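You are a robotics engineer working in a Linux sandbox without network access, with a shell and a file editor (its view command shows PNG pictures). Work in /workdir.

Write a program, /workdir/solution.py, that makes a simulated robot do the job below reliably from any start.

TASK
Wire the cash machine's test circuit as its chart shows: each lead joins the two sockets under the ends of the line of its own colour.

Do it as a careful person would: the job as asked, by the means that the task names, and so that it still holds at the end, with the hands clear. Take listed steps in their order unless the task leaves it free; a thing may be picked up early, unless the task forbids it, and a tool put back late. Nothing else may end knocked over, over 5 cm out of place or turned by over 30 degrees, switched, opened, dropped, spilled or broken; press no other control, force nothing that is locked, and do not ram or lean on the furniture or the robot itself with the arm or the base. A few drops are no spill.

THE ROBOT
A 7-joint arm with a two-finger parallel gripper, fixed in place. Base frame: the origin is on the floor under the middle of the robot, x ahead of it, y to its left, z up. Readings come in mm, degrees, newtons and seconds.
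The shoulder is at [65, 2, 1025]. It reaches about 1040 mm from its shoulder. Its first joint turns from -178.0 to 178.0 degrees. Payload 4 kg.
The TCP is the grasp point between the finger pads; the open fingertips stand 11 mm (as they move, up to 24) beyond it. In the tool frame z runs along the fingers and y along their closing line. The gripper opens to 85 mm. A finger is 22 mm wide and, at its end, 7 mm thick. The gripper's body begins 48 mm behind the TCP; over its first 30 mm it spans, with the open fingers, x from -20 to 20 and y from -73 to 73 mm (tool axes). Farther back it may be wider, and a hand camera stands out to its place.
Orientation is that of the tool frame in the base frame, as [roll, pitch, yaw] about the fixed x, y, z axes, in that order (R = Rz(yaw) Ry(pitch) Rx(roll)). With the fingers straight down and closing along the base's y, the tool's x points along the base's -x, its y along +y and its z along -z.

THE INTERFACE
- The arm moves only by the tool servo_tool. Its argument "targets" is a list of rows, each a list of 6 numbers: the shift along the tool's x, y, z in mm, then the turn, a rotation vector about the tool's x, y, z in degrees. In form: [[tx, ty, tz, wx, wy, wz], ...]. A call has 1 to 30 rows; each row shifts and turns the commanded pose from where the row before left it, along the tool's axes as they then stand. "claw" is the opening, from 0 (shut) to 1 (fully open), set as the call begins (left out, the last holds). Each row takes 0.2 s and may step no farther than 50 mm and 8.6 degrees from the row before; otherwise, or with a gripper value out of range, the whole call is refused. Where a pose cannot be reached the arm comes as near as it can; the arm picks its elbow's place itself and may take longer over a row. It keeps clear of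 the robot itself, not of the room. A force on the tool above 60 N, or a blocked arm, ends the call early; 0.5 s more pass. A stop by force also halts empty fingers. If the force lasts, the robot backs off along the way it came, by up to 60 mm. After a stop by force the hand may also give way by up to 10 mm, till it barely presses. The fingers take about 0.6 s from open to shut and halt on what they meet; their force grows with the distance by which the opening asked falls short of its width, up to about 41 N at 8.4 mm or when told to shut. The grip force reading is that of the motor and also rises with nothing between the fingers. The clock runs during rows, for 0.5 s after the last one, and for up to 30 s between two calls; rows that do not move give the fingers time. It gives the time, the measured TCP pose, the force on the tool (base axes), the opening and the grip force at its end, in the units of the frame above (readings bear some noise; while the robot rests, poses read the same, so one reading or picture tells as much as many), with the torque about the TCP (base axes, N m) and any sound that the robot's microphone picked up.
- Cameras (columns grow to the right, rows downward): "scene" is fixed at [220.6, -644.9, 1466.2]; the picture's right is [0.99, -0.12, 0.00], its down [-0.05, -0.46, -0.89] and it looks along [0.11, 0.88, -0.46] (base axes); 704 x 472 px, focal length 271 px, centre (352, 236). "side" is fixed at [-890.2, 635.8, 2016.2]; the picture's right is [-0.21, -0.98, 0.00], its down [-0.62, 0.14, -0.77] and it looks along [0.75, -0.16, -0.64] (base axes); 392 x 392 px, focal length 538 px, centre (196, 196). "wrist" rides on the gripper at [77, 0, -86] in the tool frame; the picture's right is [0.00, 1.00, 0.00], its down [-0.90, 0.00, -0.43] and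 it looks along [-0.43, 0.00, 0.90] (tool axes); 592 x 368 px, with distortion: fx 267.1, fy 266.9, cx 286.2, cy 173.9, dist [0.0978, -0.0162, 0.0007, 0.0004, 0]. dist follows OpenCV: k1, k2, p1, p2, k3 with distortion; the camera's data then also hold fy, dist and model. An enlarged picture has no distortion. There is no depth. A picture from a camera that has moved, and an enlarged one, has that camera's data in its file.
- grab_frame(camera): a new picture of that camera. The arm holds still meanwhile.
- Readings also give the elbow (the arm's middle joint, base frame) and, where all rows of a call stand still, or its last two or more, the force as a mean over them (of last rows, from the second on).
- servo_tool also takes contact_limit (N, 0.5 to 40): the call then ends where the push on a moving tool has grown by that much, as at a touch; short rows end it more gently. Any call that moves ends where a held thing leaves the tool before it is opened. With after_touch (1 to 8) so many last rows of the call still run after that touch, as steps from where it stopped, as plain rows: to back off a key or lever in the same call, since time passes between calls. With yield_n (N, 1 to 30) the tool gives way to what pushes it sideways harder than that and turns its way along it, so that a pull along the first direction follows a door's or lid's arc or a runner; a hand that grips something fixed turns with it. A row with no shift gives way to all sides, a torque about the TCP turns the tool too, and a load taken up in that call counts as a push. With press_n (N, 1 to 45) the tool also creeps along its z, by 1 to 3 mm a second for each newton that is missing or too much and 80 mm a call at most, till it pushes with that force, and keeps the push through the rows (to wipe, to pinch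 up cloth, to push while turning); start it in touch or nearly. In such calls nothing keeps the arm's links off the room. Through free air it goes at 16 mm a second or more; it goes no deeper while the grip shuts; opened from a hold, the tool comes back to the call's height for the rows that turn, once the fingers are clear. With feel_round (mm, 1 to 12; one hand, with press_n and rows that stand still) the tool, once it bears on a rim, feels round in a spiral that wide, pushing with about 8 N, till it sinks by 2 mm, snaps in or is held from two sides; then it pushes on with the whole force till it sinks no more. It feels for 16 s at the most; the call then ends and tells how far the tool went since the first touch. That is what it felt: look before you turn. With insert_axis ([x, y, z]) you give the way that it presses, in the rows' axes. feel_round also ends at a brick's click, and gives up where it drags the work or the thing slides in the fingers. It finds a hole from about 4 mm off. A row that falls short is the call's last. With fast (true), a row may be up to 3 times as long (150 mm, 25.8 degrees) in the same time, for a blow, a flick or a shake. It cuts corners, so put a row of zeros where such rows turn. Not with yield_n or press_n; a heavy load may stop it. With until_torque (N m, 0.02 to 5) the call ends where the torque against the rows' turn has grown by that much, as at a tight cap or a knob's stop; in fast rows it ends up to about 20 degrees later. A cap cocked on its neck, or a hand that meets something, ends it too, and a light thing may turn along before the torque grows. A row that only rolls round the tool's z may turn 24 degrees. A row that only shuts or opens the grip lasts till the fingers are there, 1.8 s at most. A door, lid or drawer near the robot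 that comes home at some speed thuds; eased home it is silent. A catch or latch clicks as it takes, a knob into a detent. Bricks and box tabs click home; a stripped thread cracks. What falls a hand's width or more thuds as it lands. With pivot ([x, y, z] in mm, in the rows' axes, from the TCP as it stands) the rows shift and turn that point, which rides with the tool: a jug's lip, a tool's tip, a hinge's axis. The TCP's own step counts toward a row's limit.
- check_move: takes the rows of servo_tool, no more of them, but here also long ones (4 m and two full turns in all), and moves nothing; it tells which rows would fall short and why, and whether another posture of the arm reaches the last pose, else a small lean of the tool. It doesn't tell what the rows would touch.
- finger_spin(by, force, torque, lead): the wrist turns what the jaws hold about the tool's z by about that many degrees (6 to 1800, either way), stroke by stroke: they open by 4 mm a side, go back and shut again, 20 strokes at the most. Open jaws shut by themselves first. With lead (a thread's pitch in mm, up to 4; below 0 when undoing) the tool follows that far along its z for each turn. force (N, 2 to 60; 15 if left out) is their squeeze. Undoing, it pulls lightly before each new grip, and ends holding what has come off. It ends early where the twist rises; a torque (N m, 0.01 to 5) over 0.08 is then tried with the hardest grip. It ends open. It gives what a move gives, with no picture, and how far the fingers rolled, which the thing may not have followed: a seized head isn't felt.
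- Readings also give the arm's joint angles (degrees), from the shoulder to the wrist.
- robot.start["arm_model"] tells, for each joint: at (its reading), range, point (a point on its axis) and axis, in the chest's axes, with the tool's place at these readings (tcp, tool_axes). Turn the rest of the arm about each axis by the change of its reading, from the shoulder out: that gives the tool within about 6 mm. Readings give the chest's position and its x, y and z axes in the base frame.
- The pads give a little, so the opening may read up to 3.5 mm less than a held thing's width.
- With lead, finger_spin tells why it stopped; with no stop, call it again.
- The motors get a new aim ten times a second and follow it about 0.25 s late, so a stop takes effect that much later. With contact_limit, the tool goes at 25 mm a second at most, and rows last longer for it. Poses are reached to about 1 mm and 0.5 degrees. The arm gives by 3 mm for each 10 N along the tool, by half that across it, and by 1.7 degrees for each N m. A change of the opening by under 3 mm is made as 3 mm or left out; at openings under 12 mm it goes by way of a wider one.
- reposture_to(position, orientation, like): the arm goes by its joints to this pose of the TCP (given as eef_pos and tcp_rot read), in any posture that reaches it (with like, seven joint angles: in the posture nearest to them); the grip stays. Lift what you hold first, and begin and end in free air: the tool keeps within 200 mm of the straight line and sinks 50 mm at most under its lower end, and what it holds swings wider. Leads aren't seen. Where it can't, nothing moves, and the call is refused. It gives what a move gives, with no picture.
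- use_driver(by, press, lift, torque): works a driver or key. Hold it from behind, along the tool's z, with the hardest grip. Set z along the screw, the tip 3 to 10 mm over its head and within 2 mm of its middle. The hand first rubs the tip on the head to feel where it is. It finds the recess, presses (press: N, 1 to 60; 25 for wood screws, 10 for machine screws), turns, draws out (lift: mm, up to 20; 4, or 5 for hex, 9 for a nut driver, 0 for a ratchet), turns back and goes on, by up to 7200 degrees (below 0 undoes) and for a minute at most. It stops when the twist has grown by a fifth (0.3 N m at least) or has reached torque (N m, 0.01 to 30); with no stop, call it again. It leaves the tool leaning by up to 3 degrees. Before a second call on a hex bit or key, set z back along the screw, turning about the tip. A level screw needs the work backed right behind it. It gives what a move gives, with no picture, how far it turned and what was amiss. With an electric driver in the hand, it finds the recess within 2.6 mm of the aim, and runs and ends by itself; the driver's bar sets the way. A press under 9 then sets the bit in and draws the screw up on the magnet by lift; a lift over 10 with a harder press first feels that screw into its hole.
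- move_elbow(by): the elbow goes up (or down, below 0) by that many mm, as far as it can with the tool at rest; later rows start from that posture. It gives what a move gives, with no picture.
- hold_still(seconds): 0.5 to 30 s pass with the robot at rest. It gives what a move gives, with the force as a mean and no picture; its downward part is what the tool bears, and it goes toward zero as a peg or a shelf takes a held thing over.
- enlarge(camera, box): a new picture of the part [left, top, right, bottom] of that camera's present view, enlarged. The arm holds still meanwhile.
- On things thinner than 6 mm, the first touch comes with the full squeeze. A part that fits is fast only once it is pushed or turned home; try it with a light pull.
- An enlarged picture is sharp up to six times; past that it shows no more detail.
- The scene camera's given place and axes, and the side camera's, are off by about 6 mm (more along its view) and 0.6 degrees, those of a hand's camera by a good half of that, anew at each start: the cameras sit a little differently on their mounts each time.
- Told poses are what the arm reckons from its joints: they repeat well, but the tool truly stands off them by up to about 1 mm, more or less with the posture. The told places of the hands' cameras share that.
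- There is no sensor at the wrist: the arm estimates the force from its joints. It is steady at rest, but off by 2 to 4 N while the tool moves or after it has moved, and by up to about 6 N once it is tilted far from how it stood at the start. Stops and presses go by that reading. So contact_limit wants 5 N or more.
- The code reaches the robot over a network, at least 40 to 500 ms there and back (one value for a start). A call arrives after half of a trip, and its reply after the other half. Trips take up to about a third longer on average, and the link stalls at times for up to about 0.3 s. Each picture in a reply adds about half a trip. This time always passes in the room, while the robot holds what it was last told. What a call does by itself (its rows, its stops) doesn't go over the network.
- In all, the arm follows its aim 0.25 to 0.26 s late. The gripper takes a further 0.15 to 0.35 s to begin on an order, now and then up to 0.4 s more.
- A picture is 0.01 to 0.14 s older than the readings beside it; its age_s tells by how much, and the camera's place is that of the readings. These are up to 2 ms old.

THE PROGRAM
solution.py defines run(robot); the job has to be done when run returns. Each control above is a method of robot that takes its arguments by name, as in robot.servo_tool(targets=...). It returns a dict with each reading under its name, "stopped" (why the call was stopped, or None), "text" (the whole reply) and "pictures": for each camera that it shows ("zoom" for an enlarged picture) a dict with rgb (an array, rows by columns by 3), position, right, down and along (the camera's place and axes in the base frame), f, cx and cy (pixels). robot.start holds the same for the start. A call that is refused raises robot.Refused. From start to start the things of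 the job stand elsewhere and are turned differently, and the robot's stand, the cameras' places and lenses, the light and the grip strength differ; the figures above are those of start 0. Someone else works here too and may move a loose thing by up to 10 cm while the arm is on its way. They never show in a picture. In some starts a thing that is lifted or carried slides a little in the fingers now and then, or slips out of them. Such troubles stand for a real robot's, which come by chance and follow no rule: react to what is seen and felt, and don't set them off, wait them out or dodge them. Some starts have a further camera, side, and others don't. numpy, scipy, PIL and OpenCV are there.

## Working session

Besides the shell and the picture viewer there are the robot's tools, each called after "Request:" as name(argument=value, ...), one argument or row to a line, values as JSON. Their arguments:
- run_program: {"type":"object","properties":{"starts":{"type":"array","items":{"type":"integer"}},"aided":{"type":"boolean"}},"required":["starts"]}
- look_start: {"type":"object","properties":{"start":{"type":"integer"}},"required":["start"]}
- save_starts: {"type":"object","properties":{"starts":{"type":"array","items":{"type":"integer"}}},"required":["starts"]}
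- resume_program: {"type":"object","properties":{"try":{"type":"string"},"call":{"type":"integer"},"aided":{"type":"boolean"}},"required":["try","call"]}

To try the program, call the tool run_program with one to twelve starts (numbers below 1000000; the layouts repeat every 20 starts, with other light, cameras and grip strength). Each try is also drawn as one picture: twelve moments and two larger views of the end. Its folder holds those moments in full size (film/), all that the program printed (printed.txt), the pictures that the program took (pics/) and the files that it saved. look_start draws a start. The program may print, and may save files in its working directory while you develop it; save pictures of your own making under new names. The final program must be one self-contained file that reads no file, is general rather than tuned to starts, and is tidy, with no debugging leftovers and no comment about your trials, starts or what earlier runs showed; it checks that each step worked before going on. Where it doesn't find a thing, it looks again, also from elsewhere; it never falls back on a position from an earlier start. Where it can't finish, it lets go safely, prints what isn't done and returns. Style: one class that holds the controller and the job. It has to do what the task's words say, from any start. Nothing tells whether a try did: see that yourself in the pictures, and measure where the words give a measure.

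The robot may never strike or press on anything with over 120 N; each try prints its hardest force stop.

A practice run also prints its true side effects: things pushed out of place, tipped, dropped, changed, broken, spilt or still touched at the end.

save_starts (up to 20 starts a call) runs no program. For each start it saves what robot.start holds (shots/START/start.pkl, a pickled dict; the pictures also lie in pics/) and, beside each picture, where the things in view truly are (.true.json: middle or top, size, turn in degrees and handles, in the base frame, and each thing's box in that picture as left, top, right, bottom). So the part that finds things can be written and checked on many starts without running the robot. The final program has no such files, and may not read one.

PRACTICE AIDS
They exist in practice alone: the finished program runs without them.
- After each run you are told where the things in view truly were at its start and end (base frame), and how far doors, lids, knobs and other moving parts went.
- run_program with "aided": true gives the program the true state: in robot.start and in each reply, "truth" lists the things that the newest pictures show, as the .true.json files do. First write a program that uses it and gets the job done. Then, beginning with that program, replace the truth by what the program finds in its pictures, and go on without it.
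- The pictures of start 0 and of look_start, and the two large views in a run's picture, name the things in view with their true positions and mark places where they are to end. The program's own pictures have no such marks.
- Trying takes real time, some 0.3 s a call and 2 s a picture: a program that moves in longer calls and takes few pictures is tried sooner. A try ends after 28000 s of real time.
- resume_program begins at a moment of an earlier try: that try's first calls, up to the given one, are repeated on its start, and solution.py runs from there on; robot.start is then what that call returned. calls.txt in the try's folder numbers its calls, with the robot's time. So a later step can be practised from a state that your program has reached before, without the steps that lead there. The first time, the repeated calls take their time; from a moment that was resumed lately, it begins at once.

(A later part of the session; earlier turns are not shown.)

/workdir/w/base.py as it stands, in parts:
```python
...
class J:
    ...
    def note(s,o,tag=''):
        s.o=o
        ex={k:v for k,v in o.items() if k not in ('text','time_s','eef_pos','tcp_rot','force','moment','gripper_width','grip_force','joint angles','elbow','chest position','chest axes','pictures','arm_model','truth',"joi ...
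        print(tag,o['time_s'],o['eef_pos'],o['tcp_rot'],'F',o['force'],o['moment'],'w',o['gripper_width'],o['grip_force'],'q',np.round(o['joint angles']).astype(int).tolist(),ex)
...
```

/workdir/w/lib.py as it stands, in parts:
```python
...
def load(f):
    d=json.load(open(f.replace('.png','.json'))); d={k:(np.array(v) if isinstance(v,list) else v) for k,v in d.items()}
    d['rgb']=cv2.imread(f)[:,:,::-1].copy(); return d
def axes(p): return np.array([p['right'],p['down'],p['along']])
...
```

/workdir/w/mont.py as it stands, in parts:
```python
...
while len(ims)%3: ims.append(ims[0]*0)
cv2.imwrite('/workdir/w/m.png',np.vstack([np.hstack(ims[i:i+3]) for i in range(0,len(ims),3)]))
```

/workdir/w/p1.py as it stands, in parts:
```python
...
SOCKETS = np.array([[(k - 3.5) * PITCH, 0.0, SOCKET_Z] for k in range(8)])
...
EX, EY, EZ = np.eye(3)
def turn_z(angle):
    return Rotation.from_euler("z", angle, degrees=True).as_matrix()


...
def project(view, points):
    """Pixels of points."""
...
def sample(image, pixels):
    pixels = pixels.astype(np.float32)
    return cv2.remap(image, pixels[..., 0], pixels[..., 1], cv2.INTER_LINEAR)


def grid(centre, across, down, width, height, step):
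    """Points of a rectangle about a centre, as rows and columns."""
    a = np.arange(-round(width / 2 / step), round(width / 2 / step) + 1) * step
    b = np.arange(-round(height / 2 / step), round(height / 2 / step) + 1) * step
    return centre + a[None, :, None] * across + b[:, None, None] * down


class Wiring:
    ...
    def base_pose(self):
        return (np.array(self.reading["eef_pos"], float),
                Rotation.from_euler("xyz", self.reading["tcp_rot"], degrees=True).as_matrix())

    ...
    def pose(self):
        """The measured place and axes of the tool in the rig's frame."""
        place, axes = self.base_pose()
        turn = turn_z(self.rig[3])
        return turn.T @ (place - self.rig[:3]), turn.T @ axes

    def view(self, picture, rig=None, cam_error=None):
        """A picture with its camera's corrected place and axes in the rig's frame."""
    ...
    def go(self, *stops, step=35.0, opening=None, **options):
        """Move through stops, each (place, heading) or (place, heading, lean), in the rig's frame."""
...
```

Request:
run_program(
  starts=[0,1,2,3,4,5,6,7,8,9],
)

```text
start 0: the program ran to its end; ended at 52 s after 30 calls; force stops 0; side effects: none; picture: runs/010_start0/film.png
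truly, at the start (base frame, mm): red lead middle [611.0, 125.0, 758.0]; red plug middle [514.0, 155.0, 762.0], turned 59.0 degrees; red plug middle [539.0, 196.0, 762.0], turned 59.0 degrees; yellow lead middle [257.0, 506.0, 762.0]; yellow plug middle [312.0, 434.0, 762.0], turned 37.0 degrees; yellow plug middle [351.0, 463.0, 762.0], turned 37.0 degrees; black lead middle [206.0, 566.0, 758.0]; black plug middle [214.0, 465.0, 762.0], turned 18.0 degrees; black plug middle [260.0, 479.0, 762.0], turned 18.0 degrees; blue lead middle [702.0, 93.0, 759.0]; blue plug middle [631.0, 164.0, 763.0], turned 31.0 degrees; blue plug middle [673.0, 193.0, 762.0], turned 26.0 degrees
truly, at the end (base frame, mm): red lead middle [611.0, 125.0, 758.0]; red plug middle [514.0, 155.0, 762.0], turned 59.0 degrees; red plug middle [539.0, 196.0, 762.0], turned 59.0 degrees; yellow lead middle [257.0, 506.0, 762.0]; yellow plug middle [312.0, 434.0, 762.0], turned 37.0 degrees; yellow plug middle [351.0, 463.0, 762.0], turned 37.0 degrees; black lead middle [206.0, 566.0, 758.0]; black plug middle [214.0, 465.0, 762.0], turned 18.0 degrees; black plug middle [260.0, 479.0, 762.0], turned 18.0 degrees; blue lead middle [702.0, 93.0, 759.0]
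look 23.6 [  0.4 -91.2 259.7] [97, 26, 75, 98, 150, -66, 23] False False
True [452.7 378.5 752.9 -44.7]
touch 50.5 [  1.4 -80.6  27.2] [77, 52, 54, 103, 128, -54, 47] True False

start 1: the program ran to its end; ended at 45 s after 27 calls; force stops 0; side effects: none; picture: runs/010_start1/film.png
truly, at the start (base frame, mm): red lead middle [530.0, 45.0, 758.0]; red plug middle [480.0, 134.0, 762.0], turned 15.0 degrees; red plug middle [527.0, 147.0, 762.0], turned 15.0 degrees; yellow lead middle [174.0, 486.0, 758.0]; yellow plug middle [208.0, 390.0, 762.0], turned 33.0 degrees; yellow plug middle [248.0, 416.0, 762.0], turned 33.0 degrees; black lead middle [194.0, 558.0, 758.0]; black plug middle [255.0, 477.0, 762.0], turned 50.0 degrees; black plug middle [285.0, 513.0, 762.0], turned 50.0 degrees; blue lead middle [684.0, 24.0, 758.0]; blue plug middle [624.0, 106.0, 762.0], turned 22.0 degrees; blue plug middle [668.0, 124.0, 762.0], turned 22.0 degrees
truly, at the end (base frame, mm): red lead middle [530.0, 45.0, 758.0]; red plug middle [480.0, 134.0, 762.0], turned 15.0 degrees; red plug middle [527.0, 147.0, 762.0], turned 15.0 degrees; yellow lead middle [174.0, 486.0, 758.0]; yellow plug middle [208.0, 390.0, 762.0], turned 33.0 degrees; yellow plug middle [248.0, 416.0, 762.0], turned 33.0 degrees; black lead middle [194.0, 558.0, 758.0]; black plug middle [255.0, 477.0, 762.0], turned 50.0 degrees; black plug middle [285.0, 513.0, 762.0], turned 50.0 degrees; blue lead middle [684.0, 24.0, 758.0]; blue plug middle [624.0, 106.0, 762.0], turned 22.0 degrees; blue plug middle [668.0, 124.0, 762.0], turned 22.0 degrees
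look 14.5 [  0.4 -91.  259.4] [98, 22, 79, 104, 154, -64, 21] False False
True [453.2 312.  755.2 -44.7]
touch 42.6 [ -0.3 -80.6  24.9] [71, 48, 52, 112, 128, -48, 56] True False

start 2: the program ran to its end; ended at 57 s after 30 calls; force stops 0; side effects: none; picture: runs/010_start2/film.png
truly, at the start (base frame, mm): red lead middle [633.0, 231.0, 758.0]; red plug middle [560.0, 302.0, 762.0], turned 32.0 degrees; red plug middle [601.0, 327.0, 762.0], turned 31.0 degrees; yellow lead middle [294.0, 561.0, 759.0]; yellow plug middle [375.0, 495.0, 762.0], turned 72.0 degrees; yellow plug middle [390.0, 541.0, 762.0], turned 72.0 degrees; black lead middle [222.0, 613.0, 758.0]; black plug middle [277.0, 527.0, 762.0], turned 46.0 degrees; black plug middle [311.0, 562.0, 762.0], turned 46.0 degrees; blue lead middle [655.0, 142.0, 759.0]; blue plug middle [596.0, 226.0, 762.0], turned 22.0 degrees; blue plug middle [642.0, 243.0, 762.0], turned 19.0 degrees
truly, at the end (base frame, mm): red lead middle [633.0, 231.0, 758.0]; red plug middle [560.0, 302.0, 762.0], turned 32.0 degrees; red plug middle [601.0, 327.0, 762.0], turned 31.0 degrees; yellow lead middle [294.0, 561.0, 759.0]; yellow plug middle [375.0, 495.0, 762.0], turned 72.0 degrees; yellow plug middle [390.0, 541.0, 762.0], turned 72.0 degrees; black lead middle [222.0, 613.0, 758.0]; black plug middle [277.0, 527.0, 762.0], turned 46.0 degrees; black plug middle [311.0, 562.0, 762.0], turned 46.0 degrees; blue lead middle [655.0, 142.0, 759.0]; blue plug middle [596.0, 226.0, 762.0], turned 22.0 degrees; blue plug middle [642.0, 243.0, 762.0], turned 19.0 degrees
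look 17.1 [ -0.6 -89.7 260.2] [78, 41, 64, 74, 140, -78, 23] False False
True [519.8 446.4 757.2 -45.3]
touch 53.8 [  0.8 -80.9  22.7] [72, 60, 55, 82, 128, -64, 37] True False

start 3: the program ran to its end; ended at 48 s after 27 calls; force stops 0; side effects: none; picture: runs/010_start3/film.png
truly, at the start (base frame, mm): red lead middle [588.0, 129.0, 758.0]; red plug middle [497.0, 175.0, 762.0], turned 50.0 degrees; red plug middle [528.0, 211.0, 762.0], turned 50.0 degrees; yellow lead middle [218.0, 455.0, 758.0]; yellow plug middle [281.0, 376.0, 762.0], turned 52.0 degrees; yellow plug middle [311.0, 414.0, 762.0], turned 52.0 degrees; black lead middle [162.0, 521.0, 760.0]; black plug middle [229.0, 444.0, 762.0], turned 54.0 degrees; black plug middle [257.0, 483.0, 762.0], turned 54.0 degrees; blue lead middle [686.0, 94.0, 759.0]; blue plug middle [594.0, 138.0, 763.0], turned 47.0 degrees; blue plug middle [625.0, 175.0, 762.0], turned 50.0 degrees
truly, at the end (base frame, mm): red lead middle [588.0, 129.0, 758.0]; red plug middle [497.0, 175.0, 762.0], turned 50.0 degrees; red plug middle [528.0, 211.0, 762.0], turned 50.0 degrees; yellow lead middle [218.0, 455.0, 758.0]; yellow plug middle [281.0, 376.0, 762.0], turned 52.0 degrees; yellow plug middle [311.0, 414.0, 762.0], turned 52.0 degrees; black lead middle [162.0, 521.0, 760.0]; black plug middle [229.0, 444.0, 762.0], turned 54.0 degrees; black plug middle [257.0, 483.0, 762.0], turned 54.0 degrees; blue lead middle [686.0, 94.0, 759.0]; blue plug middle [594.0, 138.0, 763.0], turned 47.0 degrees; blue plug middle [625.0, 175.0, 762.0], turned 50.0 degrees
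look 16.0 [  1.4 -90.4 260.1] [108, 36, 100, 105, 138, -76, 39] False False
True [415.2 339.9 757.4 -45.1]
survey 19.1 [-199.1  -58.8  229.8] [108, 72, 120, 89, 109, -116, 34] False True
touch 46.0 [  0.2 -79.7  22.5] [90, 78, 93, 114, 102, -88, 70] True False

start 4: the program ran to its end; ended at 53 s after 27 calls; force stops 0; side effects: none; picture: runs/010_start4/film.png
truly, at the start (base frame, mm): red lead middle [654.0, 77.0, 759.0]; red plug middle [560.0, 116.0, 762.0], turned 54.0 degrees; red plug middle [588.0, 156.0, 762.0], turned 54.0 degrees; yellow lead middle [250.0, 507.0, 758.0]; yellow plug middle [279.0, 424.0, 762.0], turned 13.0 degrees; yellow plug middle [326.0, 435.0, 762.0], turned 13.0 degrees; black lead middle [212.0, 597.0, 758.0]; black plug middle [277.0, 519.0, 762.0], turned 53.0 degrees; black plug middle [306.0, 557.0, 762.0], turned 53.0 degrees; blue lead middle [714.0, 44.0, 759.0]; blue plug middle [664.0, 133.0, 763.0], turned 12.0 degrees; blue plug middle [710.0, 146.0, 762.0], turned 16.0 degrees
truly, at the end (base frame, mm): red lead middle [654.0, 77.0, 759.0]; red plug middle [560.0, 116.0, 762.0], turned 54.0 degrees; red plug middle [588.0, 156.0, 762.0], turned 54.0 degrees; yellow lead middle [250.0, 507.0, 758.0]; yellow plug middle [279.0, 424.0, 762.0], turned 13.0 degrees; yellow plug middle [326.0, 435.0, 762.0], turned 13.0 degrees; black lead middle [212.0, 597.0, 758.0]; black plug middle [277.0, 519.0, 762.0], turned 53.0 degrees; black plug middle [306.0, 557.0, 762.0], turned 53.0 degrees; blue lead middle [714.0, 44.0, 759.0]; blue plug middle [664.0, 133.0, 763.0], turned 12.0 degrees; blue plug middle [710.0, 146.0, 762.0], turned 16.0 degrees
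look 15.3 [  1.4 -89.8 259.3] [89, 29, 73, 95, 148, -69, 25] False False
True [490.1 346.4 759.8 -45.1]
touch 50.5 [  3.4 -80.3  19.6] [70, 52, 53, 102, 128, -54, 51] True False

start 5: the program ran to its end; ended at 46 s after 27 calls; force stops 0; side effects: none; picture: runs/010_start5/film.png
truly, at the start (base frame, mm): red lead middle [499.0, 91.0, 758.0]; red plug middle [437.0, 172.0, 762.0], turned 23.0 degrees; red plug middle [482.0, 191.0, 762.0], turned 23.0 degrees; yellow lead middle [199.0, 429.0, 758.0]; yellow plug middle [254.0, 343.0, 762.0], turned 46.0 degrees; yellow plug middle [287.0, 378.0, 762.0], turned 46.0 degrees; black lead middle [153.0, 563.0, 758.0]; black plug middle [214.0, 481.0, 762.0], turned 50.0 degrees; black plug middle [245.0, 518.0, 762.0], turned 50.0 degrees; blue lead middle [612.0, 59.0, 758.0]; blue plug middle [567.0, 150.0, 762.0], turned 13.0 degrees; blue plug middle [614.0, 160.0, 762.0], turned 13.0 degrees
truly, at the end (base frame, mm): red lead middle [499.0, 91.0, 758.0]; red plug middle [437.0, 172.0, 762.0], turned 23.0 degrees; red plug middle [482.0, 191.0, 762.0], turned 23.0 degrees; yellow lead middle [199.0, 429.0, 758.0]; yellow plug middle [254.0, 343.0, 762.0], turned 46.0 degrees; yellow plug middle [287.0, 378.0, 762.0], turned 46.0 degrees; black lead middle [153.0, 563.0, 758.0]; black plug middle [214.0, 481.0, 762.0], turned 50.0 degrees; black plug middle [245.0, 518.0, 762.0], turned 50.0 degrees; blue lead middle [612.0, 59.0, 758.0]; blue plug middle [567.0, 150.0, 762.0], turned 13.0 degrees; blue plug middle [614.0, 160.0, 762.0], turned 13.0 degrees
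look 15.2 [ 2.000e-01 -9.040e+01  2.601e+02] [102, 18, 73, 104, 158, -62, 16] False False
True [411.3 345.5 755.  -44.9]
touch 44.0 [  1.  -79.9  25.1] [69, 41, 36, 114, 142, -38, 37] True False

start 6: the program ran to its end; ended at 47 s after 27 calls; force stops 0; side effects: none; picture: runs/010_start6/film.png
truly, at the start (base frame, mm): red lead middle [712.0, 39.0, 758.0]; red plug middle [621.0, 85.0, 762.0], turned 51.0 degrees; red plug middle [651.0, 122.0, 762.0], turned 51.0 degrees; yellow lead middle [343.0, 414.0, 758.0]; yellow plug middle [363.0, 314.0, 762.0], turned 26.0 degrees; yellow plug middle [407.0, 335.0, 762.0], turned 26.0 degrees; black lead middle [251.0, 443.0, 759.0]; black plug middle [321.0, 369.0, 762.0], turned 57.0 degrees; black plug middle [347.0, 409.0, 763.0], turned 54.0 degrees; blue lead middle [852.0, 21.0, 758.0]; blue plug middle [754.0, 48.0, 762.0], turned 61.0 degrees; blue plug middle [778.0, 90.0, 762.0], turned 61.0 degrees
truly, at the end (base frame, mm): red lead middle [712.0, 39.0, 758.0]; red plug middle [621.0, 85.0, 762.0], turned 51.0 degrees; red plug middle [651.0, 122.0, 762.0], turned 51.0 degrees; yellow lead middle [343.0, 414.0, 758.0]; yellow plug middle [363.0, 314.0, 762.0], turned 26.0 degrees; yellow plug middle [407.0, 335.0, 762.0], turned 26.0 degrees; black lead middle [251.0, 443.0, 759.0]; black plug middle [321.0, 369.0, 762.0], turned 57.0 degrees; black plug middle [347.0, 409.0, 763.0], turned 54.0 degrees; blue lead middle [852.0, 21.0, 758.0]; blue plug middle [754.0, 48.0, 762.0], turned 61.0 degrees; blue plug middle [778.0, 90.0, 762.0], turned 61.0 degrees
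look 16.8 [  1.5 -89.7 259.7] [76, 33, 73, 90, 144, -72, 26] False False
True [555.8 273.  758.2 -45. ]
touch 44.8 [  3.3 -81.8  21.8] [57, 54, 54, 98, 128, -56, 62] True False

start 7: the program ran to its end; ended at 44 s after 27 calls; force stops 0; side effects: none; picture: runs/010_start7/film.png
truly, at the start (base frame, mm): red lead middle [697.0, 128.0, 758.0]; red plug middle [614.0, 187.0, 762.0], turned 41.0 degrees; red plug middle [650.0, 219.0, 762.0], turned 41.0 degrees; yellow lead middle [337.0, 487.0, 758.0]; yellow plug middle [395.0, 403.0, 762.0], turned 48.0 degrees; yellow plug middle [427.0, 439.0, 762.0], turned 49.0 degrees; black lead middle [256.0, 510.0, 760.0]; black plug middle [353.0, 472.0, 763.0], turned 77.0 degrees; black plug middle [356.0, 520.0, 763.0], turned 75.0 degrees; blue lead middle [758.0, 47.0, 759.0]; blue plug middle [674.0, 105.0, 762.0], turned 42.0 degrees; blue plug middle [710.0, 135.0, 763.0], turned 38.0 degrees
truly, at the end (base frame, mm): red lead middle [697.0, 128.0, 758.0]; red plug middle [614.0, 187.0, 762.0], turned 41.0 degrees; red plug middle [650.0, 219.0, 762.0], turned 41.0 degrees; yellow lead middle [337.0, 487.0, 758.0]; yellow plug middle [395.0, 403.0, 762.0], turned 48.0 degrees; yellow plug middle [427.0, 439.0, 762.0], turned 49.0 degrees; black lead middle [256.0, 510.0, 760.0]; black plug middle [353.0, 472.0, 763.0], turned 77.0 degrees; black plug middle [356.0, 520.0, 763.0], turned 75.0 degrees; blue lead middle [758.0, 47.0, 759.0]; blue plug middle [674.0, 105.0, 762.0], turned 42.0 degrees; blue plug middle [710.0, 135.0, 763.0], turned 38.0 degrees
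look 14.5 [  1.  -89.1 259.9] [78, 34, 70, 87, 144, -73, 25] False False
True [553.9 345.  761.3 -45. ]
touch 42.3 [  1.4 -80.3  18.7] [63, 57, 54, 91, 128, -60, 51] True False

start 8: the program ran to its end; ended at 46 s after 27 calls; force stops 0; side effects: none; picture: runs/010_start8/film.png
truly, at the start (base frame, mm): red lead middle [608.0, 135.0, 758.0]; red plug middle [525.0, 177.0, 762.0], turned 63.0 degrees; red plug middle [546.0, 220.0, 762.0], turned 63.0 degrees; yellow lead middle [194.0, 555.0, 758.0]; yellow plug middle [217.0, 456.0, 762.0], turned 27.0 degrees; yellow plug middle [260.0, 478.0, 762.0], turned 27.0 degrees; black lead middle [267.0, 519.0, 760.0]; black plug middle [310.0, 424.0, 762.0], turned 45.0 degrees; black plug middle [344.0, 458.0, 762.0], turned 45.0 degrees; blue lead middle [756.0, 77.0, 758.0]; blue plug middle [663.0, 119.0, 762.0], turned 52.0 degrees; blue plug middle [693.0, 156.0, 762.0], turned 52.0 degrees
truly, at the end (base frame, mm): red lead middle [608.0, 135.0, 758.0]; red plug middle [525.0, 177.0, 762.0], turned 63.0 degrees; red plug middle [546.0, 220.0, 762.0], turned 63.0 degrees; yellow lead middle [194.0, 555.0, 758.0]; yellow plug middle [217.0, 456.0, 762.0], turned 27.0 degrees; yellow plug middle [260.0, 478.0, 762.0], turned 27.0 degrees; black lead middle [267.0, 519.0, 760.0]; black plug middle [310.0, 424.0, 762.0], turned 45.0 degrees; black plug middle [344.0, 458.0, 762.0], turned 45.0 degrees; blue lead middle [756.0, 77.0, 758.0]; blue plug middle [663.0, 119.0, 762.0], turned 52.0 degrees; blue plug middle [693.0, 156.0, 762.0], turned 52.0 degrees
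look 16.5 [ 2.00e-01 -8.96e+01  2.60e+02] [91, 28, 74, 96, 149, -68, 24] False False
True [483.4 345.5 749.1 -44.9]
touch 43.6 [  0.3 -79.6  31. ] [70, 52, 53, 103, 129, -53, 51] True False

start 9: the program ran to its end; ended at 49 s after 28 calls; force stops 0; side effects: none; picture: runs/010_start9/film.png
truly, at the start (base frame, mm): red lead middle [631.0, 131.0, 758.0]; red plug middle [540.0, 170.0, 762.0], turned 52.0 degrees; red plug middle [566.0, 211.0, 762.0], turned 51.0 degrees; yellow lead middle [273.0, 516.0, 758.0]; yellow plug middle [286.0, 414.0, 762.0], turned 20.0 degrees; yellow plug middle [330.0, 433.0, 762.0], turned 21.0 degrees; black lead middle [213.0, 566.0, 760.0]; black plug middle [282.0, 489.0, 763.0], turned 54.0 degrees; black plug middle [311.0, 535.0, 762.0], turned 56.0 degrees; blue lead middle [667.0, 51.0, 760.0]; blue plug middle [572.0, 103.0, 762.0], turned 51.0 degrees; blue plug middle [620.0, 137.0, 762.0], turned 45.0 degrees
truly, at the end (base frame, mm): red lead middle [631.0, 131.0, 758.0]; red plug middle [540.0, 170.0, 762.0], turned 52.0 degrees; red plug middle [566.0, 211.0, 762.0], turned 51.0 degrees; yellow lead middle [273.0, 516.0, 758.0]; yellow plug middle [286.0, 414.0, 762.0], turned 20.0 degrees; yellow plug middle [330.0, 433.0, 762.0], turned 21.0 degrees; black lead middle [213.0, 566.0, 760.0]; black plug middle [282.0, 489.0, 763.0], turned 54.0 degrees; black plug middle [311.0, 535.0, 762.0], turned 56.0 degrees; blue lead middle [667.0, 51.0, 760.0]; blue plug middle [572.0, 103.0, 762.0], turned 51.0 degrees; blue plug middle [620.0, 137.0, 762.0], turned 45.0 degrees
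look 20.3 [ -1.3 -90.6 260. ] [88, 29, 73, 94, 147, -69, 24] False False
True [488.4 346.2 757.1 -45.2]
touch 47.3 [ -0.9 -80.2  23.2] [70, 52, 53, 102, 128, -54, 51] True False
```

```bash
cd /workdir && cat > w/a3.py <<'EOF'
import sys,pickle; sys.path.insert(0,'/workdir/w')
from p1 import *
np.set_printoptions(suppress=True,linewidth=200)
class R: pass
def mk(i):
    r=R(); r.start=pickle.load(open(f'/workdir/shots/{i}/start.pkl','rb')); j=Wiring(r)
    j.rig,log=pickle.load(open(f'/workdir/runs/010_start{i}/log.pkl','rb')); return j,log
def ring_template(step):
    r=np.linalg.norm(grid(np.zeros(3),EX,EZ,20,20,step/4)[...,::2],axis=2)
    t=np.select([r<2.3,r<3,r<7.6,r<8.2],[0.15,0.6,1.0,0.1],0.45).astype(np.float32)
    return cv2.GaussianBlur(t,(0,0),0.3/step*4)[::4,::4].copy()
def find_ring(view,centre,reach):
    step=0.25; T=ring_template(step)
    px=project(view,grid(centre,EX,-EZ,20+2*reach,20+2*reach,step))
    patch=sample(view['rgb'],px)[...,2].astype(np.float32)
    sc=cv2.matchTemplate(patch,T,cv2.TM_CCOEFF_NORMED)
    y,x=np.unravel_index(sc.argmax(),sc.shape)
    w=np.clip(sc-sc.max()+0.03,0,None); yy,xx=np.indices(sc.shape); w*=np.hypot(yy-y,xx-x)<8
    x,y=(w*xx).sum()/w.sum(),(w*yy).sum()/w.sum()
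    return centre+(x*step-reach)*EX-(y*step-reach)*EZ,sc.max(),patch
if __name__=='__main__':
  for i in range(10):
    j,log=mk(i); pics=[p for n,p,_ in log if n in('look','chart','cal','survey')]
    touch=[r for n,p,r in log if n=='touch'][0]['eef_pos'][2]-24
    for it,reach in enumerate((10,4)):
        obs=[]
        for pi,p in enumerate(pics):
            v=j.view(p)
            for s in SOCKETS:
                px=project(v,s)
                if not(10<px[0]<582 and 10<px[1]<358): continue
                c,sc,_=find_ring(v,s,reach)
                if sc>0.72: obs.append((pi,s,project(v,c),sc))
        def res(x,pitch=False):
            vs=[j.view(p,x[:4],x[4:10]) for p in pics]; out=[]
            for pi,s,px,sc in obs:
                v=vs[pi]; s=s*[1+x[10]/48,1,1]; out.append((project(v,s)-px)*np.linalg.norm(v['at']-s)/v['lens'][0,0])
            return np.r_[np.ravel(out),x[4:7]*0.1,x[7:10]*0.8,(x[2]-touch)*0.01,x[10]*0.01]
        r=least_squares(res,np.r_[j.rig,j.cam_error,0],loss='soft_l1',f_scale=0.7); j.rig,j.cam_error=r.x[:4],r.x[4:10]
    e=r.fun[:2*len(obs)].reshape(-1,2)
    print(i,len(obs),np.bincount([o[0] for o in obs]),'rig',j.rig.round(2),'cam',j.cam_error.round(2),'pitch',r.x[10].round(2),'z-touch',(j.rig[2]-touch).round(2),'rms',e.std(0).round(2),np.median([o[3] for o in obs]).round(2))
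EOF
python3 w/a3.py
```

```text
0 48 [8 5 5 8 8 4 2 2 2 4] rig [449.67 378.79 758.25 -45.11] cam [ 1.94  2.4  -6.39 -0.13  0.04 -0.32] pitch 0.1 z-touch 2.15 rms [0.22 0.12] 0.86
1 48 [8 5 5 8 8 4 2 2 2 4] rig [449.75 307.79 754.39 -45.04] cam [-1.71 -3.17 -1.8  -0.23  0.07 -0.29] pitch 0.01 z-touch -1.71 rms [0.12 0.05] 0.88
2 48 [8 5 5 8 8 4 2 2 2 4] rig [519.84 449.86 755.57 -45.03] cam [ 1.73  2.01  1.91 -0.14 -0.16  0.25] pitch 0.09 z-touch -0.33 rms [0.16 0.07] 0.89
3 48 [8 6 5 8 8 4 2 2 1 4] rig [413.39 341.74 754.76 -44.97] cam [ 3.02 -2.47  2.3   0.12  0.02  0.03] pitch -0.03 z-touch -1.14 rms [0.17 0.13] 0.88
4 48 [8 5 5 8 8 4 2 2 2 4] rig [484.97 342.62 755.28 -44.99] cam [-1.77 -6.33 -0.33 -0.2  -0.19  0.07] pitch 0.03 z-touch -0.12 rms [0.18 0.12] 0.85
5 48 [8 5 5 8 8 4 2 2 2 4] rig [412.71 342.78 754.55 -44.96] cam [-3.32 -1.35  0.12  0.11 -0.06  0.01] pitch 0.02 z-touch -1.55 rms [0.18 0.09] 0.87
6 48 [8 5 5 8 8 4 2 2 2 4] rig [554.53 271.61 757.04 -44.92] cam [-3.71  0.66 -0.39 -0.38 -0.39  0.06] pitch 0.03 z-touch 1.04 rms [0.17 0.14] 0.85
7 48 [8 5 5 8 8 4 2 2 2 4] rig [555.93 342.3  755.6  -45.07] cam [-1.22 -3.52  5.4   0.08  0.28 -0.09] pitch -0.01 z-touch -0.4 rms [0.11 0.08] 0.86
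8 48 [8 5 5 8 8 4 2 2 2 4] rig [485.12 342.35 753.53 -45.03] cam [-1.54  1.65 -3.75  0.12  0.27 -0.04] pitch 0.04 z-touch -2.57 rms [0.16 0.12] 0.89
9 48 [8 5 5 8 8 4 2 2 2 4] rig [485.04 343.04 755.64 -44.99] cam [ 1.7  -4.91 -1.26  0.06  0.25  0.19] pitch 0.0 z-touch -0.66 rms [0.25 0.15] 0.88
```

```bash
cd /workdir && cat > w/a4.py <<'EOF'
from a3 import *
import json
def calib(i):
    j,log=mk(i); pics=[p for n,p,_ in log if n in('look','chart','cal','survey')]
    touch=[r for n,p,r in log if n=='touch'][0]['eef_pos'][2]-24
    for it,reach in enumerate((10,4)):
        obs=[]
        for pi,p in enumerate(pics):
            v=j.view(p)
            for s in SOCKETS:
                px=project(v,s)
                if not(10<px[0]<582 and 10<px[1]<358): continue
                c,sc,_=find_ring(v,s,reach)
                if sc>0.72: obs.append((pi,s,project(v,c),sc))
        def res(x,pitch=False):
            vs=[j.view(p,x[:4],x[4:10]) for p in pics]; out=[]
            for pi,s,px,sc in obs:
                v=vs[pi]; out.append((project(v,s)-px)*np.linalg.norm(v['at']-s)/v['lens'][0,0])
            return np.r_[np.ravel(out),x[4:7]*0.05,x[7:10]*0.8,(x[2]-touch)*3]
        r=least_squares(res,np.r_[j.rig,j.cam_error],loss='soft_l1',f_scale=0.7); j.rig,j.cam_error=r.x[:4],r.x[4:10]
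    return j,log
def finger_mask(view,place,axes,w):
    tip=24-13*(w/85)**2
    mask=np.zeros(view['rgb'].shape[:2],np.uint8)
    for s in (-1,1):
        parts=[[(13,w/2-1.5,tip+1.5),(13,w/2+9,tip+1.5),(13,w/2-1.5,tip-40),(13,w/2+17,tip-10),(13,w/2+20,tip-40)],
               [(21,w/2+1,tip-27),(21,w/2+32,tip-27),(21,3,-60),(21,75,-62),(21,75,-48)],[(25,0,-47),(25,40,-47),(38,0,-70),(38,40,-70)]]
        for P in parts:
            pts=np.array([(a*x,s*y,z) for x,y,z in P for a in(-1,1)])@axes.T+place
            cv2.fillConvexPoly(mask,cv2.convexHull(project(view,pts).round().astype(np.int32)),1)
    return mask
if __name__=='__main__':
  ims=[];fm=[];C={}
  for i in range(10):
    j,log=calib(i); C[i]=(j.rig,j.cam_error)
    G=grid(np.array([0,-55,6.]),EX,-EY,940,290,1.0); best=np.full(G.shape[:2],1e9); out=np.zeros(G.shape,np.uint8)
    for n,p,r in log:
        j.reading=r; v=j.view(p); m=finger_mask(v,*j.pose(),r['gripper_width'])
        if i==8 and n in('survey','closed','gap') :
            a=p['rgb'].copy(); cs,_=cv2.findContours(m,cv2.RETR_LIST,cv2.CHAIN_APPROX_NONE); cv2.drawContours(a,cs,-1,(0,255,0),1); fm.append(a[:368])
        if n!='survey': continue
        px=project(v,G); ok=sample(1-m,px)>0; d=np.where(ok,np.linalg.norm(G-v['at'],axis=2),1e9); b=d<best; out[b]=sample(p['rgb'],px)[b]; best=np.minimum(best,d)
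    T={}
    for c in ['scene','wrist','side']:
        for x in json.load(open(f'/workdir/shots/{i}/pics/000_{c}.true.json'))['things']:
            if 'plug' in x['name']: T[tuple(x['centre'])]=x
    for c in T:
        q=turn_z(j.rig[3]).T@(np.array(c)-j.rig[:3]); cv2.circle(out,(int(round(q[0]+470)),int(round(90-q[1]))),1,(0,255,0),-1)
    cv2.putText(out,str(i),(5,25),0,.8,(0,255,0),2); ims.append(out)
  pickle.dump(C,open('/workdir/w/cal.pkl','wb'))
  top=np.vstack([np.hstack(ims[k:k+2]) for k in range(0,10,2)]); f=np.hstack(fm[2:5]); f=np.pad(f,((0,0),(0,top.shape[1]-f.shape[1]),(0,0)))
  cv2.imwrite('/workdir/w/m.png',np.vstack([top,f])[:,:,::-1])
EOF
cd w && python3 a4.py
```

```text
(no output)
```

View /workdir/w/m.png

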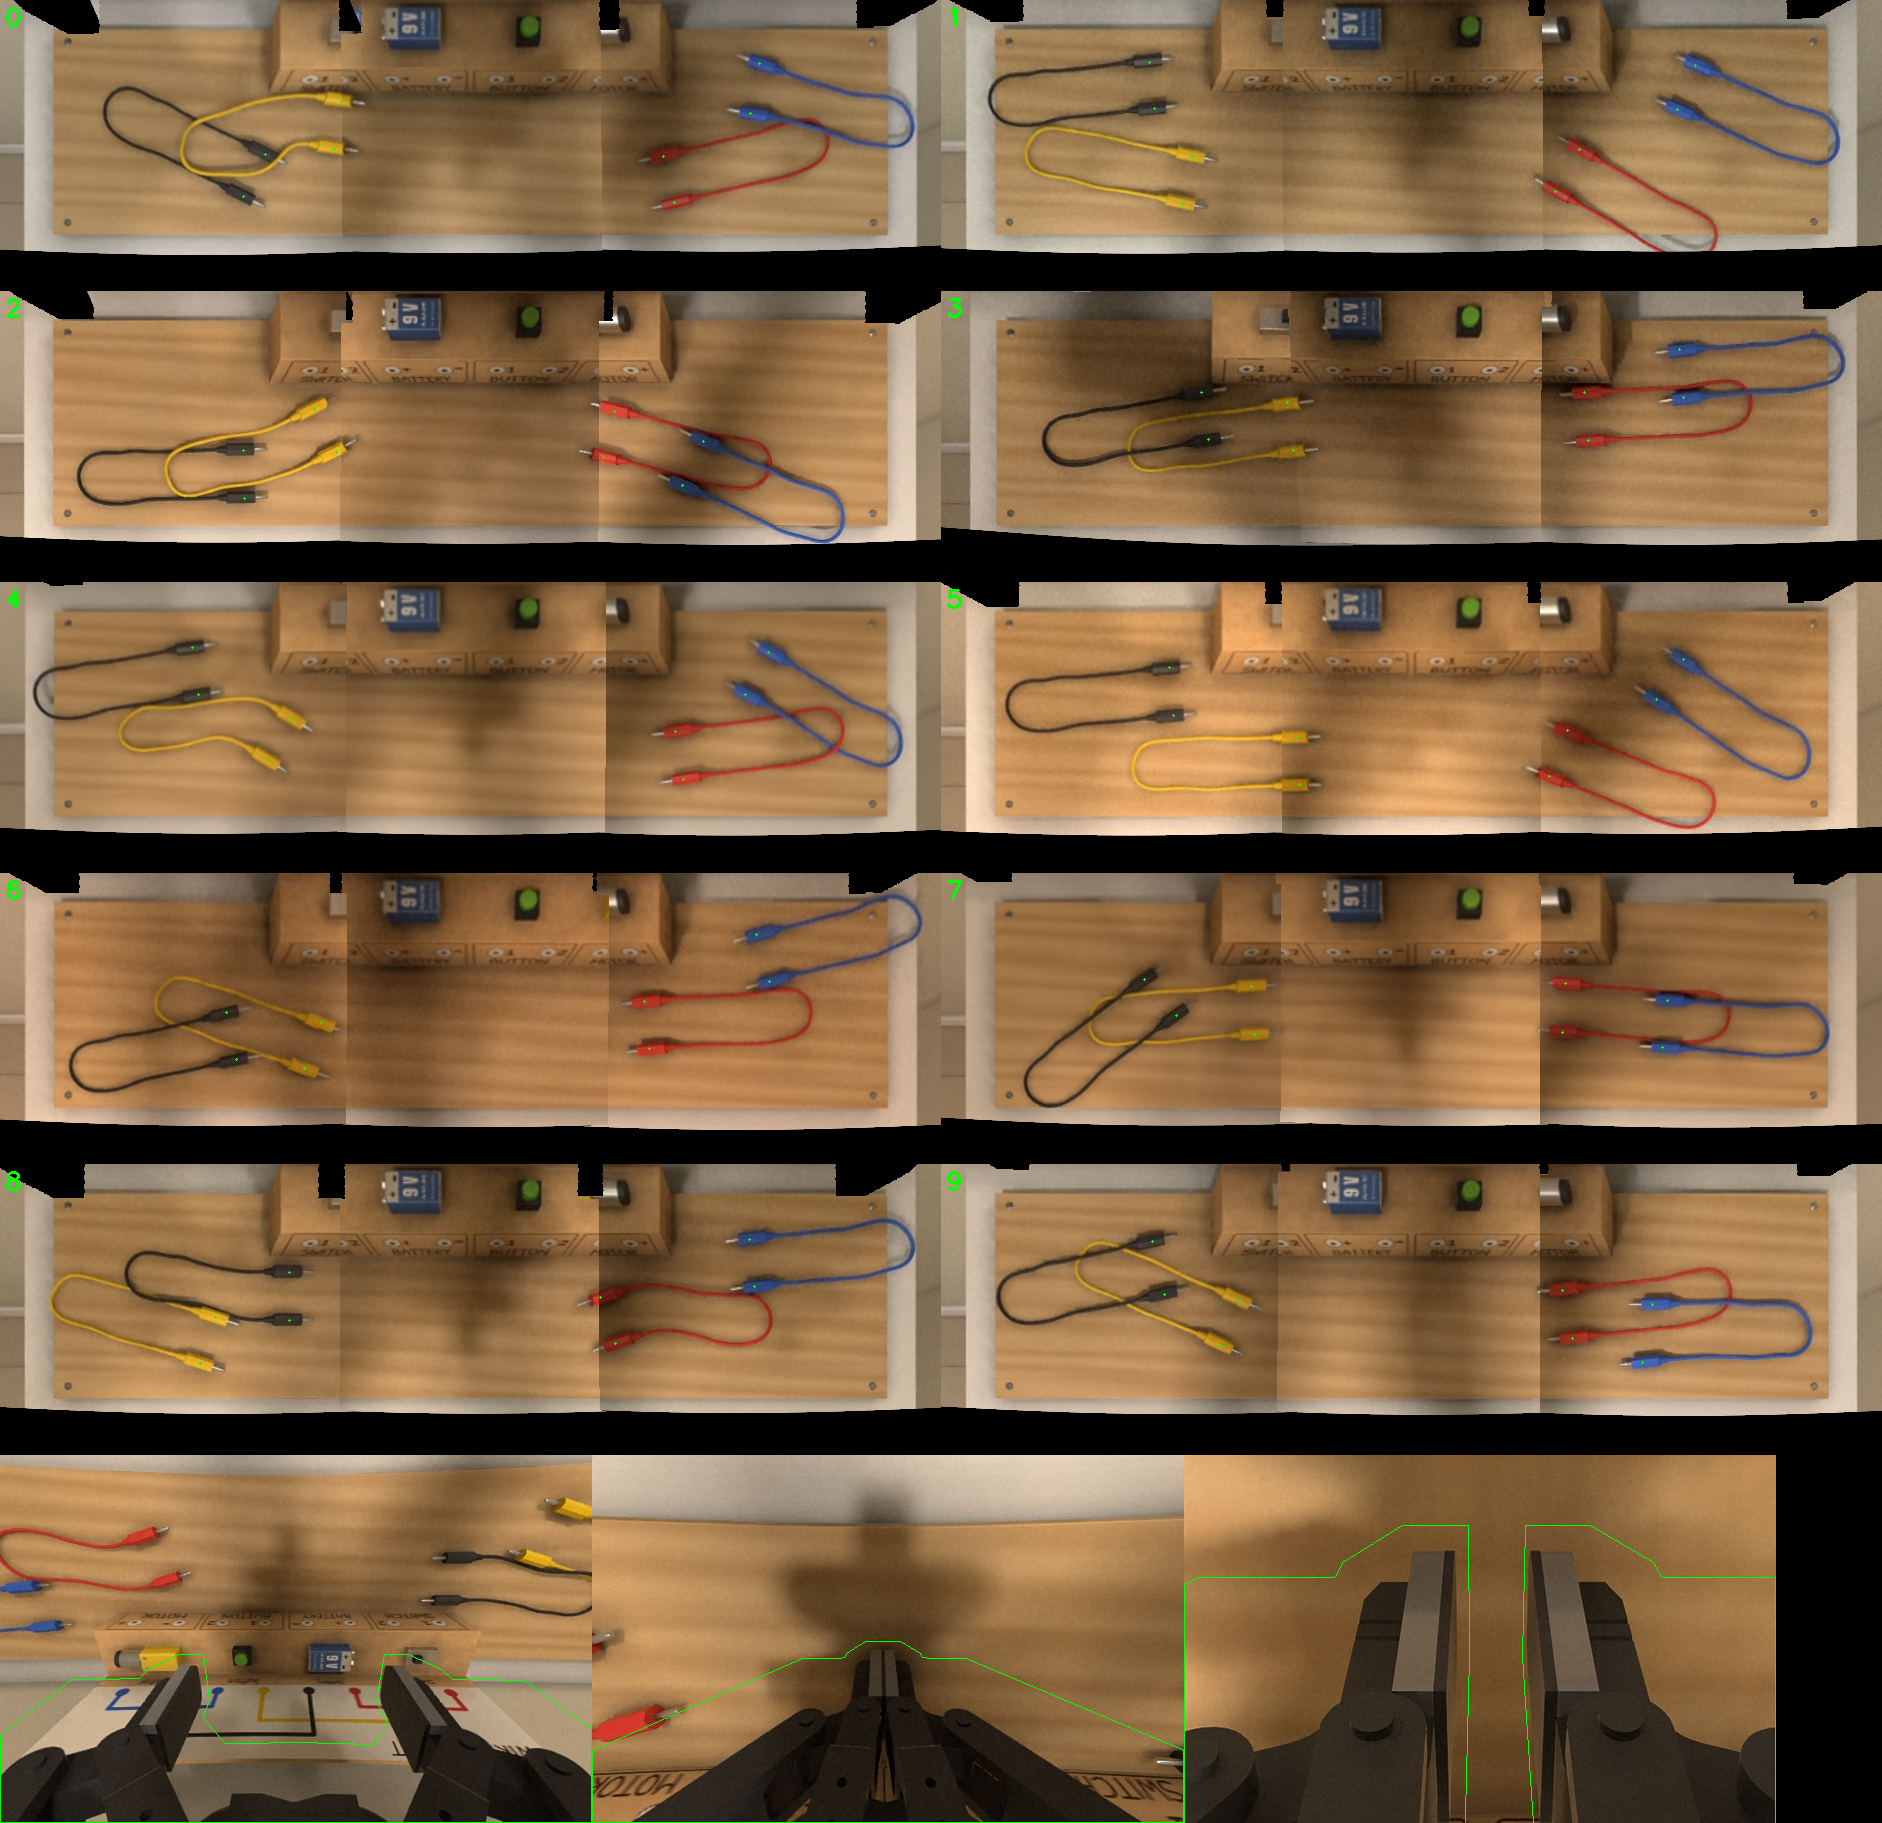

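```bash
cd /workdir && cat w/p1.py > solution.py; cat >> solution.py <<'EOF'
import pickle
def run(robot):
    j=Wiring(robot); log=[]
    sc=robot.start['pictures']['scene']; p=np.array([330,0,1230.])
    d=p-sc['position']; h=np.degrees(np.arctan2(d[1],d[0]))-90
    j.heading=-90
    for hh,w in [(h-90,24),(h-180,24),(h-180,12),(h-180,85)]:
        j.go((p,hh),opening=w); j.go((p,hh))
        c=project(j.view(sc),p+[0,0,80]); b=[c[0]-130,c[1]-87,c[0]+130,c[1]+87]
        log.append((robot.enlarge(camera='scene',box=[int(max(v,0)) for v in b])['pictures']['zoom'],j.base_pose(),j.reading['gripper_width']))
    pickle.dump(log,open('log.pkl','wb'))
EOF
cat > w/a5.py <<'EOF'
from a4 import *
j,_=mk(7); j.rig=np.zeros(4); ims=[]
for k,(p,(t,Rm),w) in enumerate(pickle.load(open('/workdir/runs/011_start7/log.pkl','rb'))):
    v=j.view(p); G=grid(t-Rm[:,2]*90,Rm[:,0 if k==0 else 1],Rm[:,2],240,260,0.5); a=sample(v['rgb'],project(v,G)); a=(255*(a/255.)**0.6).astype(np.uint8)
    for x in range(0,481,40): cv2.line(a,(x,0),(x,520),(0,255,0) if x!=240 else (255,0,0),1)
    for y in range(0,521,40): cv2.line(a,(0,y),(480,y),(0,255,0) if y!=440 else (255,0,0),1)
    ims.append(a); print(w,(v['at']-t)@Rm)
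top=np.hstack(ims)
C=pickle.load(open('/workdir/w/cal.pkl','rb')); j,log=mk(1); j.rig,j.cam_error=C[1]
S=[j.view(p) for n,p,r in log if n=='survey']; ch=[j.view(p) for n,p,r in log if n=='chart'][0]
def o(v,c,a,b,w,h):
    im=sample(v['rgb'],project(v,grid(np.array(c,float),a,b,w,h,0.5)))
    for y in range(0,im.shape[0],40): cv2.line(im,(0,y),(15,y),(0,255,0),1)
    return im
r=np.hstack([o(S[0],[-330,40,-16],EX,-EY,240,200),o(S[2],[0,56,100],EX,-EZ,240,200),o(ch,[0,56,100],EX,-EZ,480,200)])
r=np.pad(r,((0,0),(0,top.shape[1]-r.shape[1]),(0,0)))
cv2.imwrite('/workdir/w/m.png',np.vstack([top,r])[:,:,::-1])
EOF
```

```text
(no output)
```

Request:
run_program(
  starts=[7],
  aided=true,
)

```text
start 7: the program ran to its end; ended at 12 s after 12 calls; force stops 0; side effects: none; picture: runs/011_start7/film.png
truly, at the start (base frame, mm): red lead middle [697.0, 128.0, 758.0]; red plug middle [614.0, 187.0, 762.0], turned 41.0 degrees; red plug middle [650.0, 219.0, 762.0], turned 41.0 degrees; yellow lead middle [337.0, 487.0, 758.0]; yellow plug middle [395.0, 403.0, 762.0], turned 48.0 degrees; yellow plug middle [427.0, 439.0, 762.0], turned 49.0 degrees; black lead middle [256.0, 510.0, 760.0]; black plug middle [353.0, 472.0, 763.0], turned 77.0 degrees; black plug middle [356.0, 520.0, 763.0], turned 75.0 degrees; blue lead middle [758.0, 47.0, 759.0]; blue plug middle [674.0, 105.0, 762.0], turned 42.0 degrees; blue plug middle [710.0, 135.0, 763.0], turned 38.0 degrees
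truly, at the end (base frame, mm): red lead middle [697.0, 128.0, 758.0]; red plug middle [614.0, 187.0, 762.0], turned 41.0 degrees; red plug middle [650.0, 219.0, 762.0], turned 41.0 degrees; yellow lead middle [337.0, 487.0, 758.0]; yellow plug middle [395.0, 403.0, 762.0], turned 48.0 degrees; yellow plug middle [427.0, 439.0, 762.0], turned 49.0 degrees; black lead middle [256.0, 510.0, 760.0]; black plug middle [353.0, 472.0, 763.0], turned 77.0 degrees; black plug middle [356.0, 520.0, 763.0], turned 75.0 degrees; blue lead middle [758.0, 47.0, 759.0]; blue plug middle [674.0, 105.0, 762.0], turned 42.0 degrees; blue plug middle [710.0, 135.0, 763.0], turned 38.0 degrees
```

```bash
cd /workdir/w && python3 a5.py
```

```text
24.4 [   0.99229184 -506.66324667  -80.66746453]
24.4 [-506.38996471   -0.939375    -78.29719798]
12.3 [-506.38996471   -0.939375    -78.29719798]
85.1 [-506.38996471   -0.939375    -78.29719798]
```

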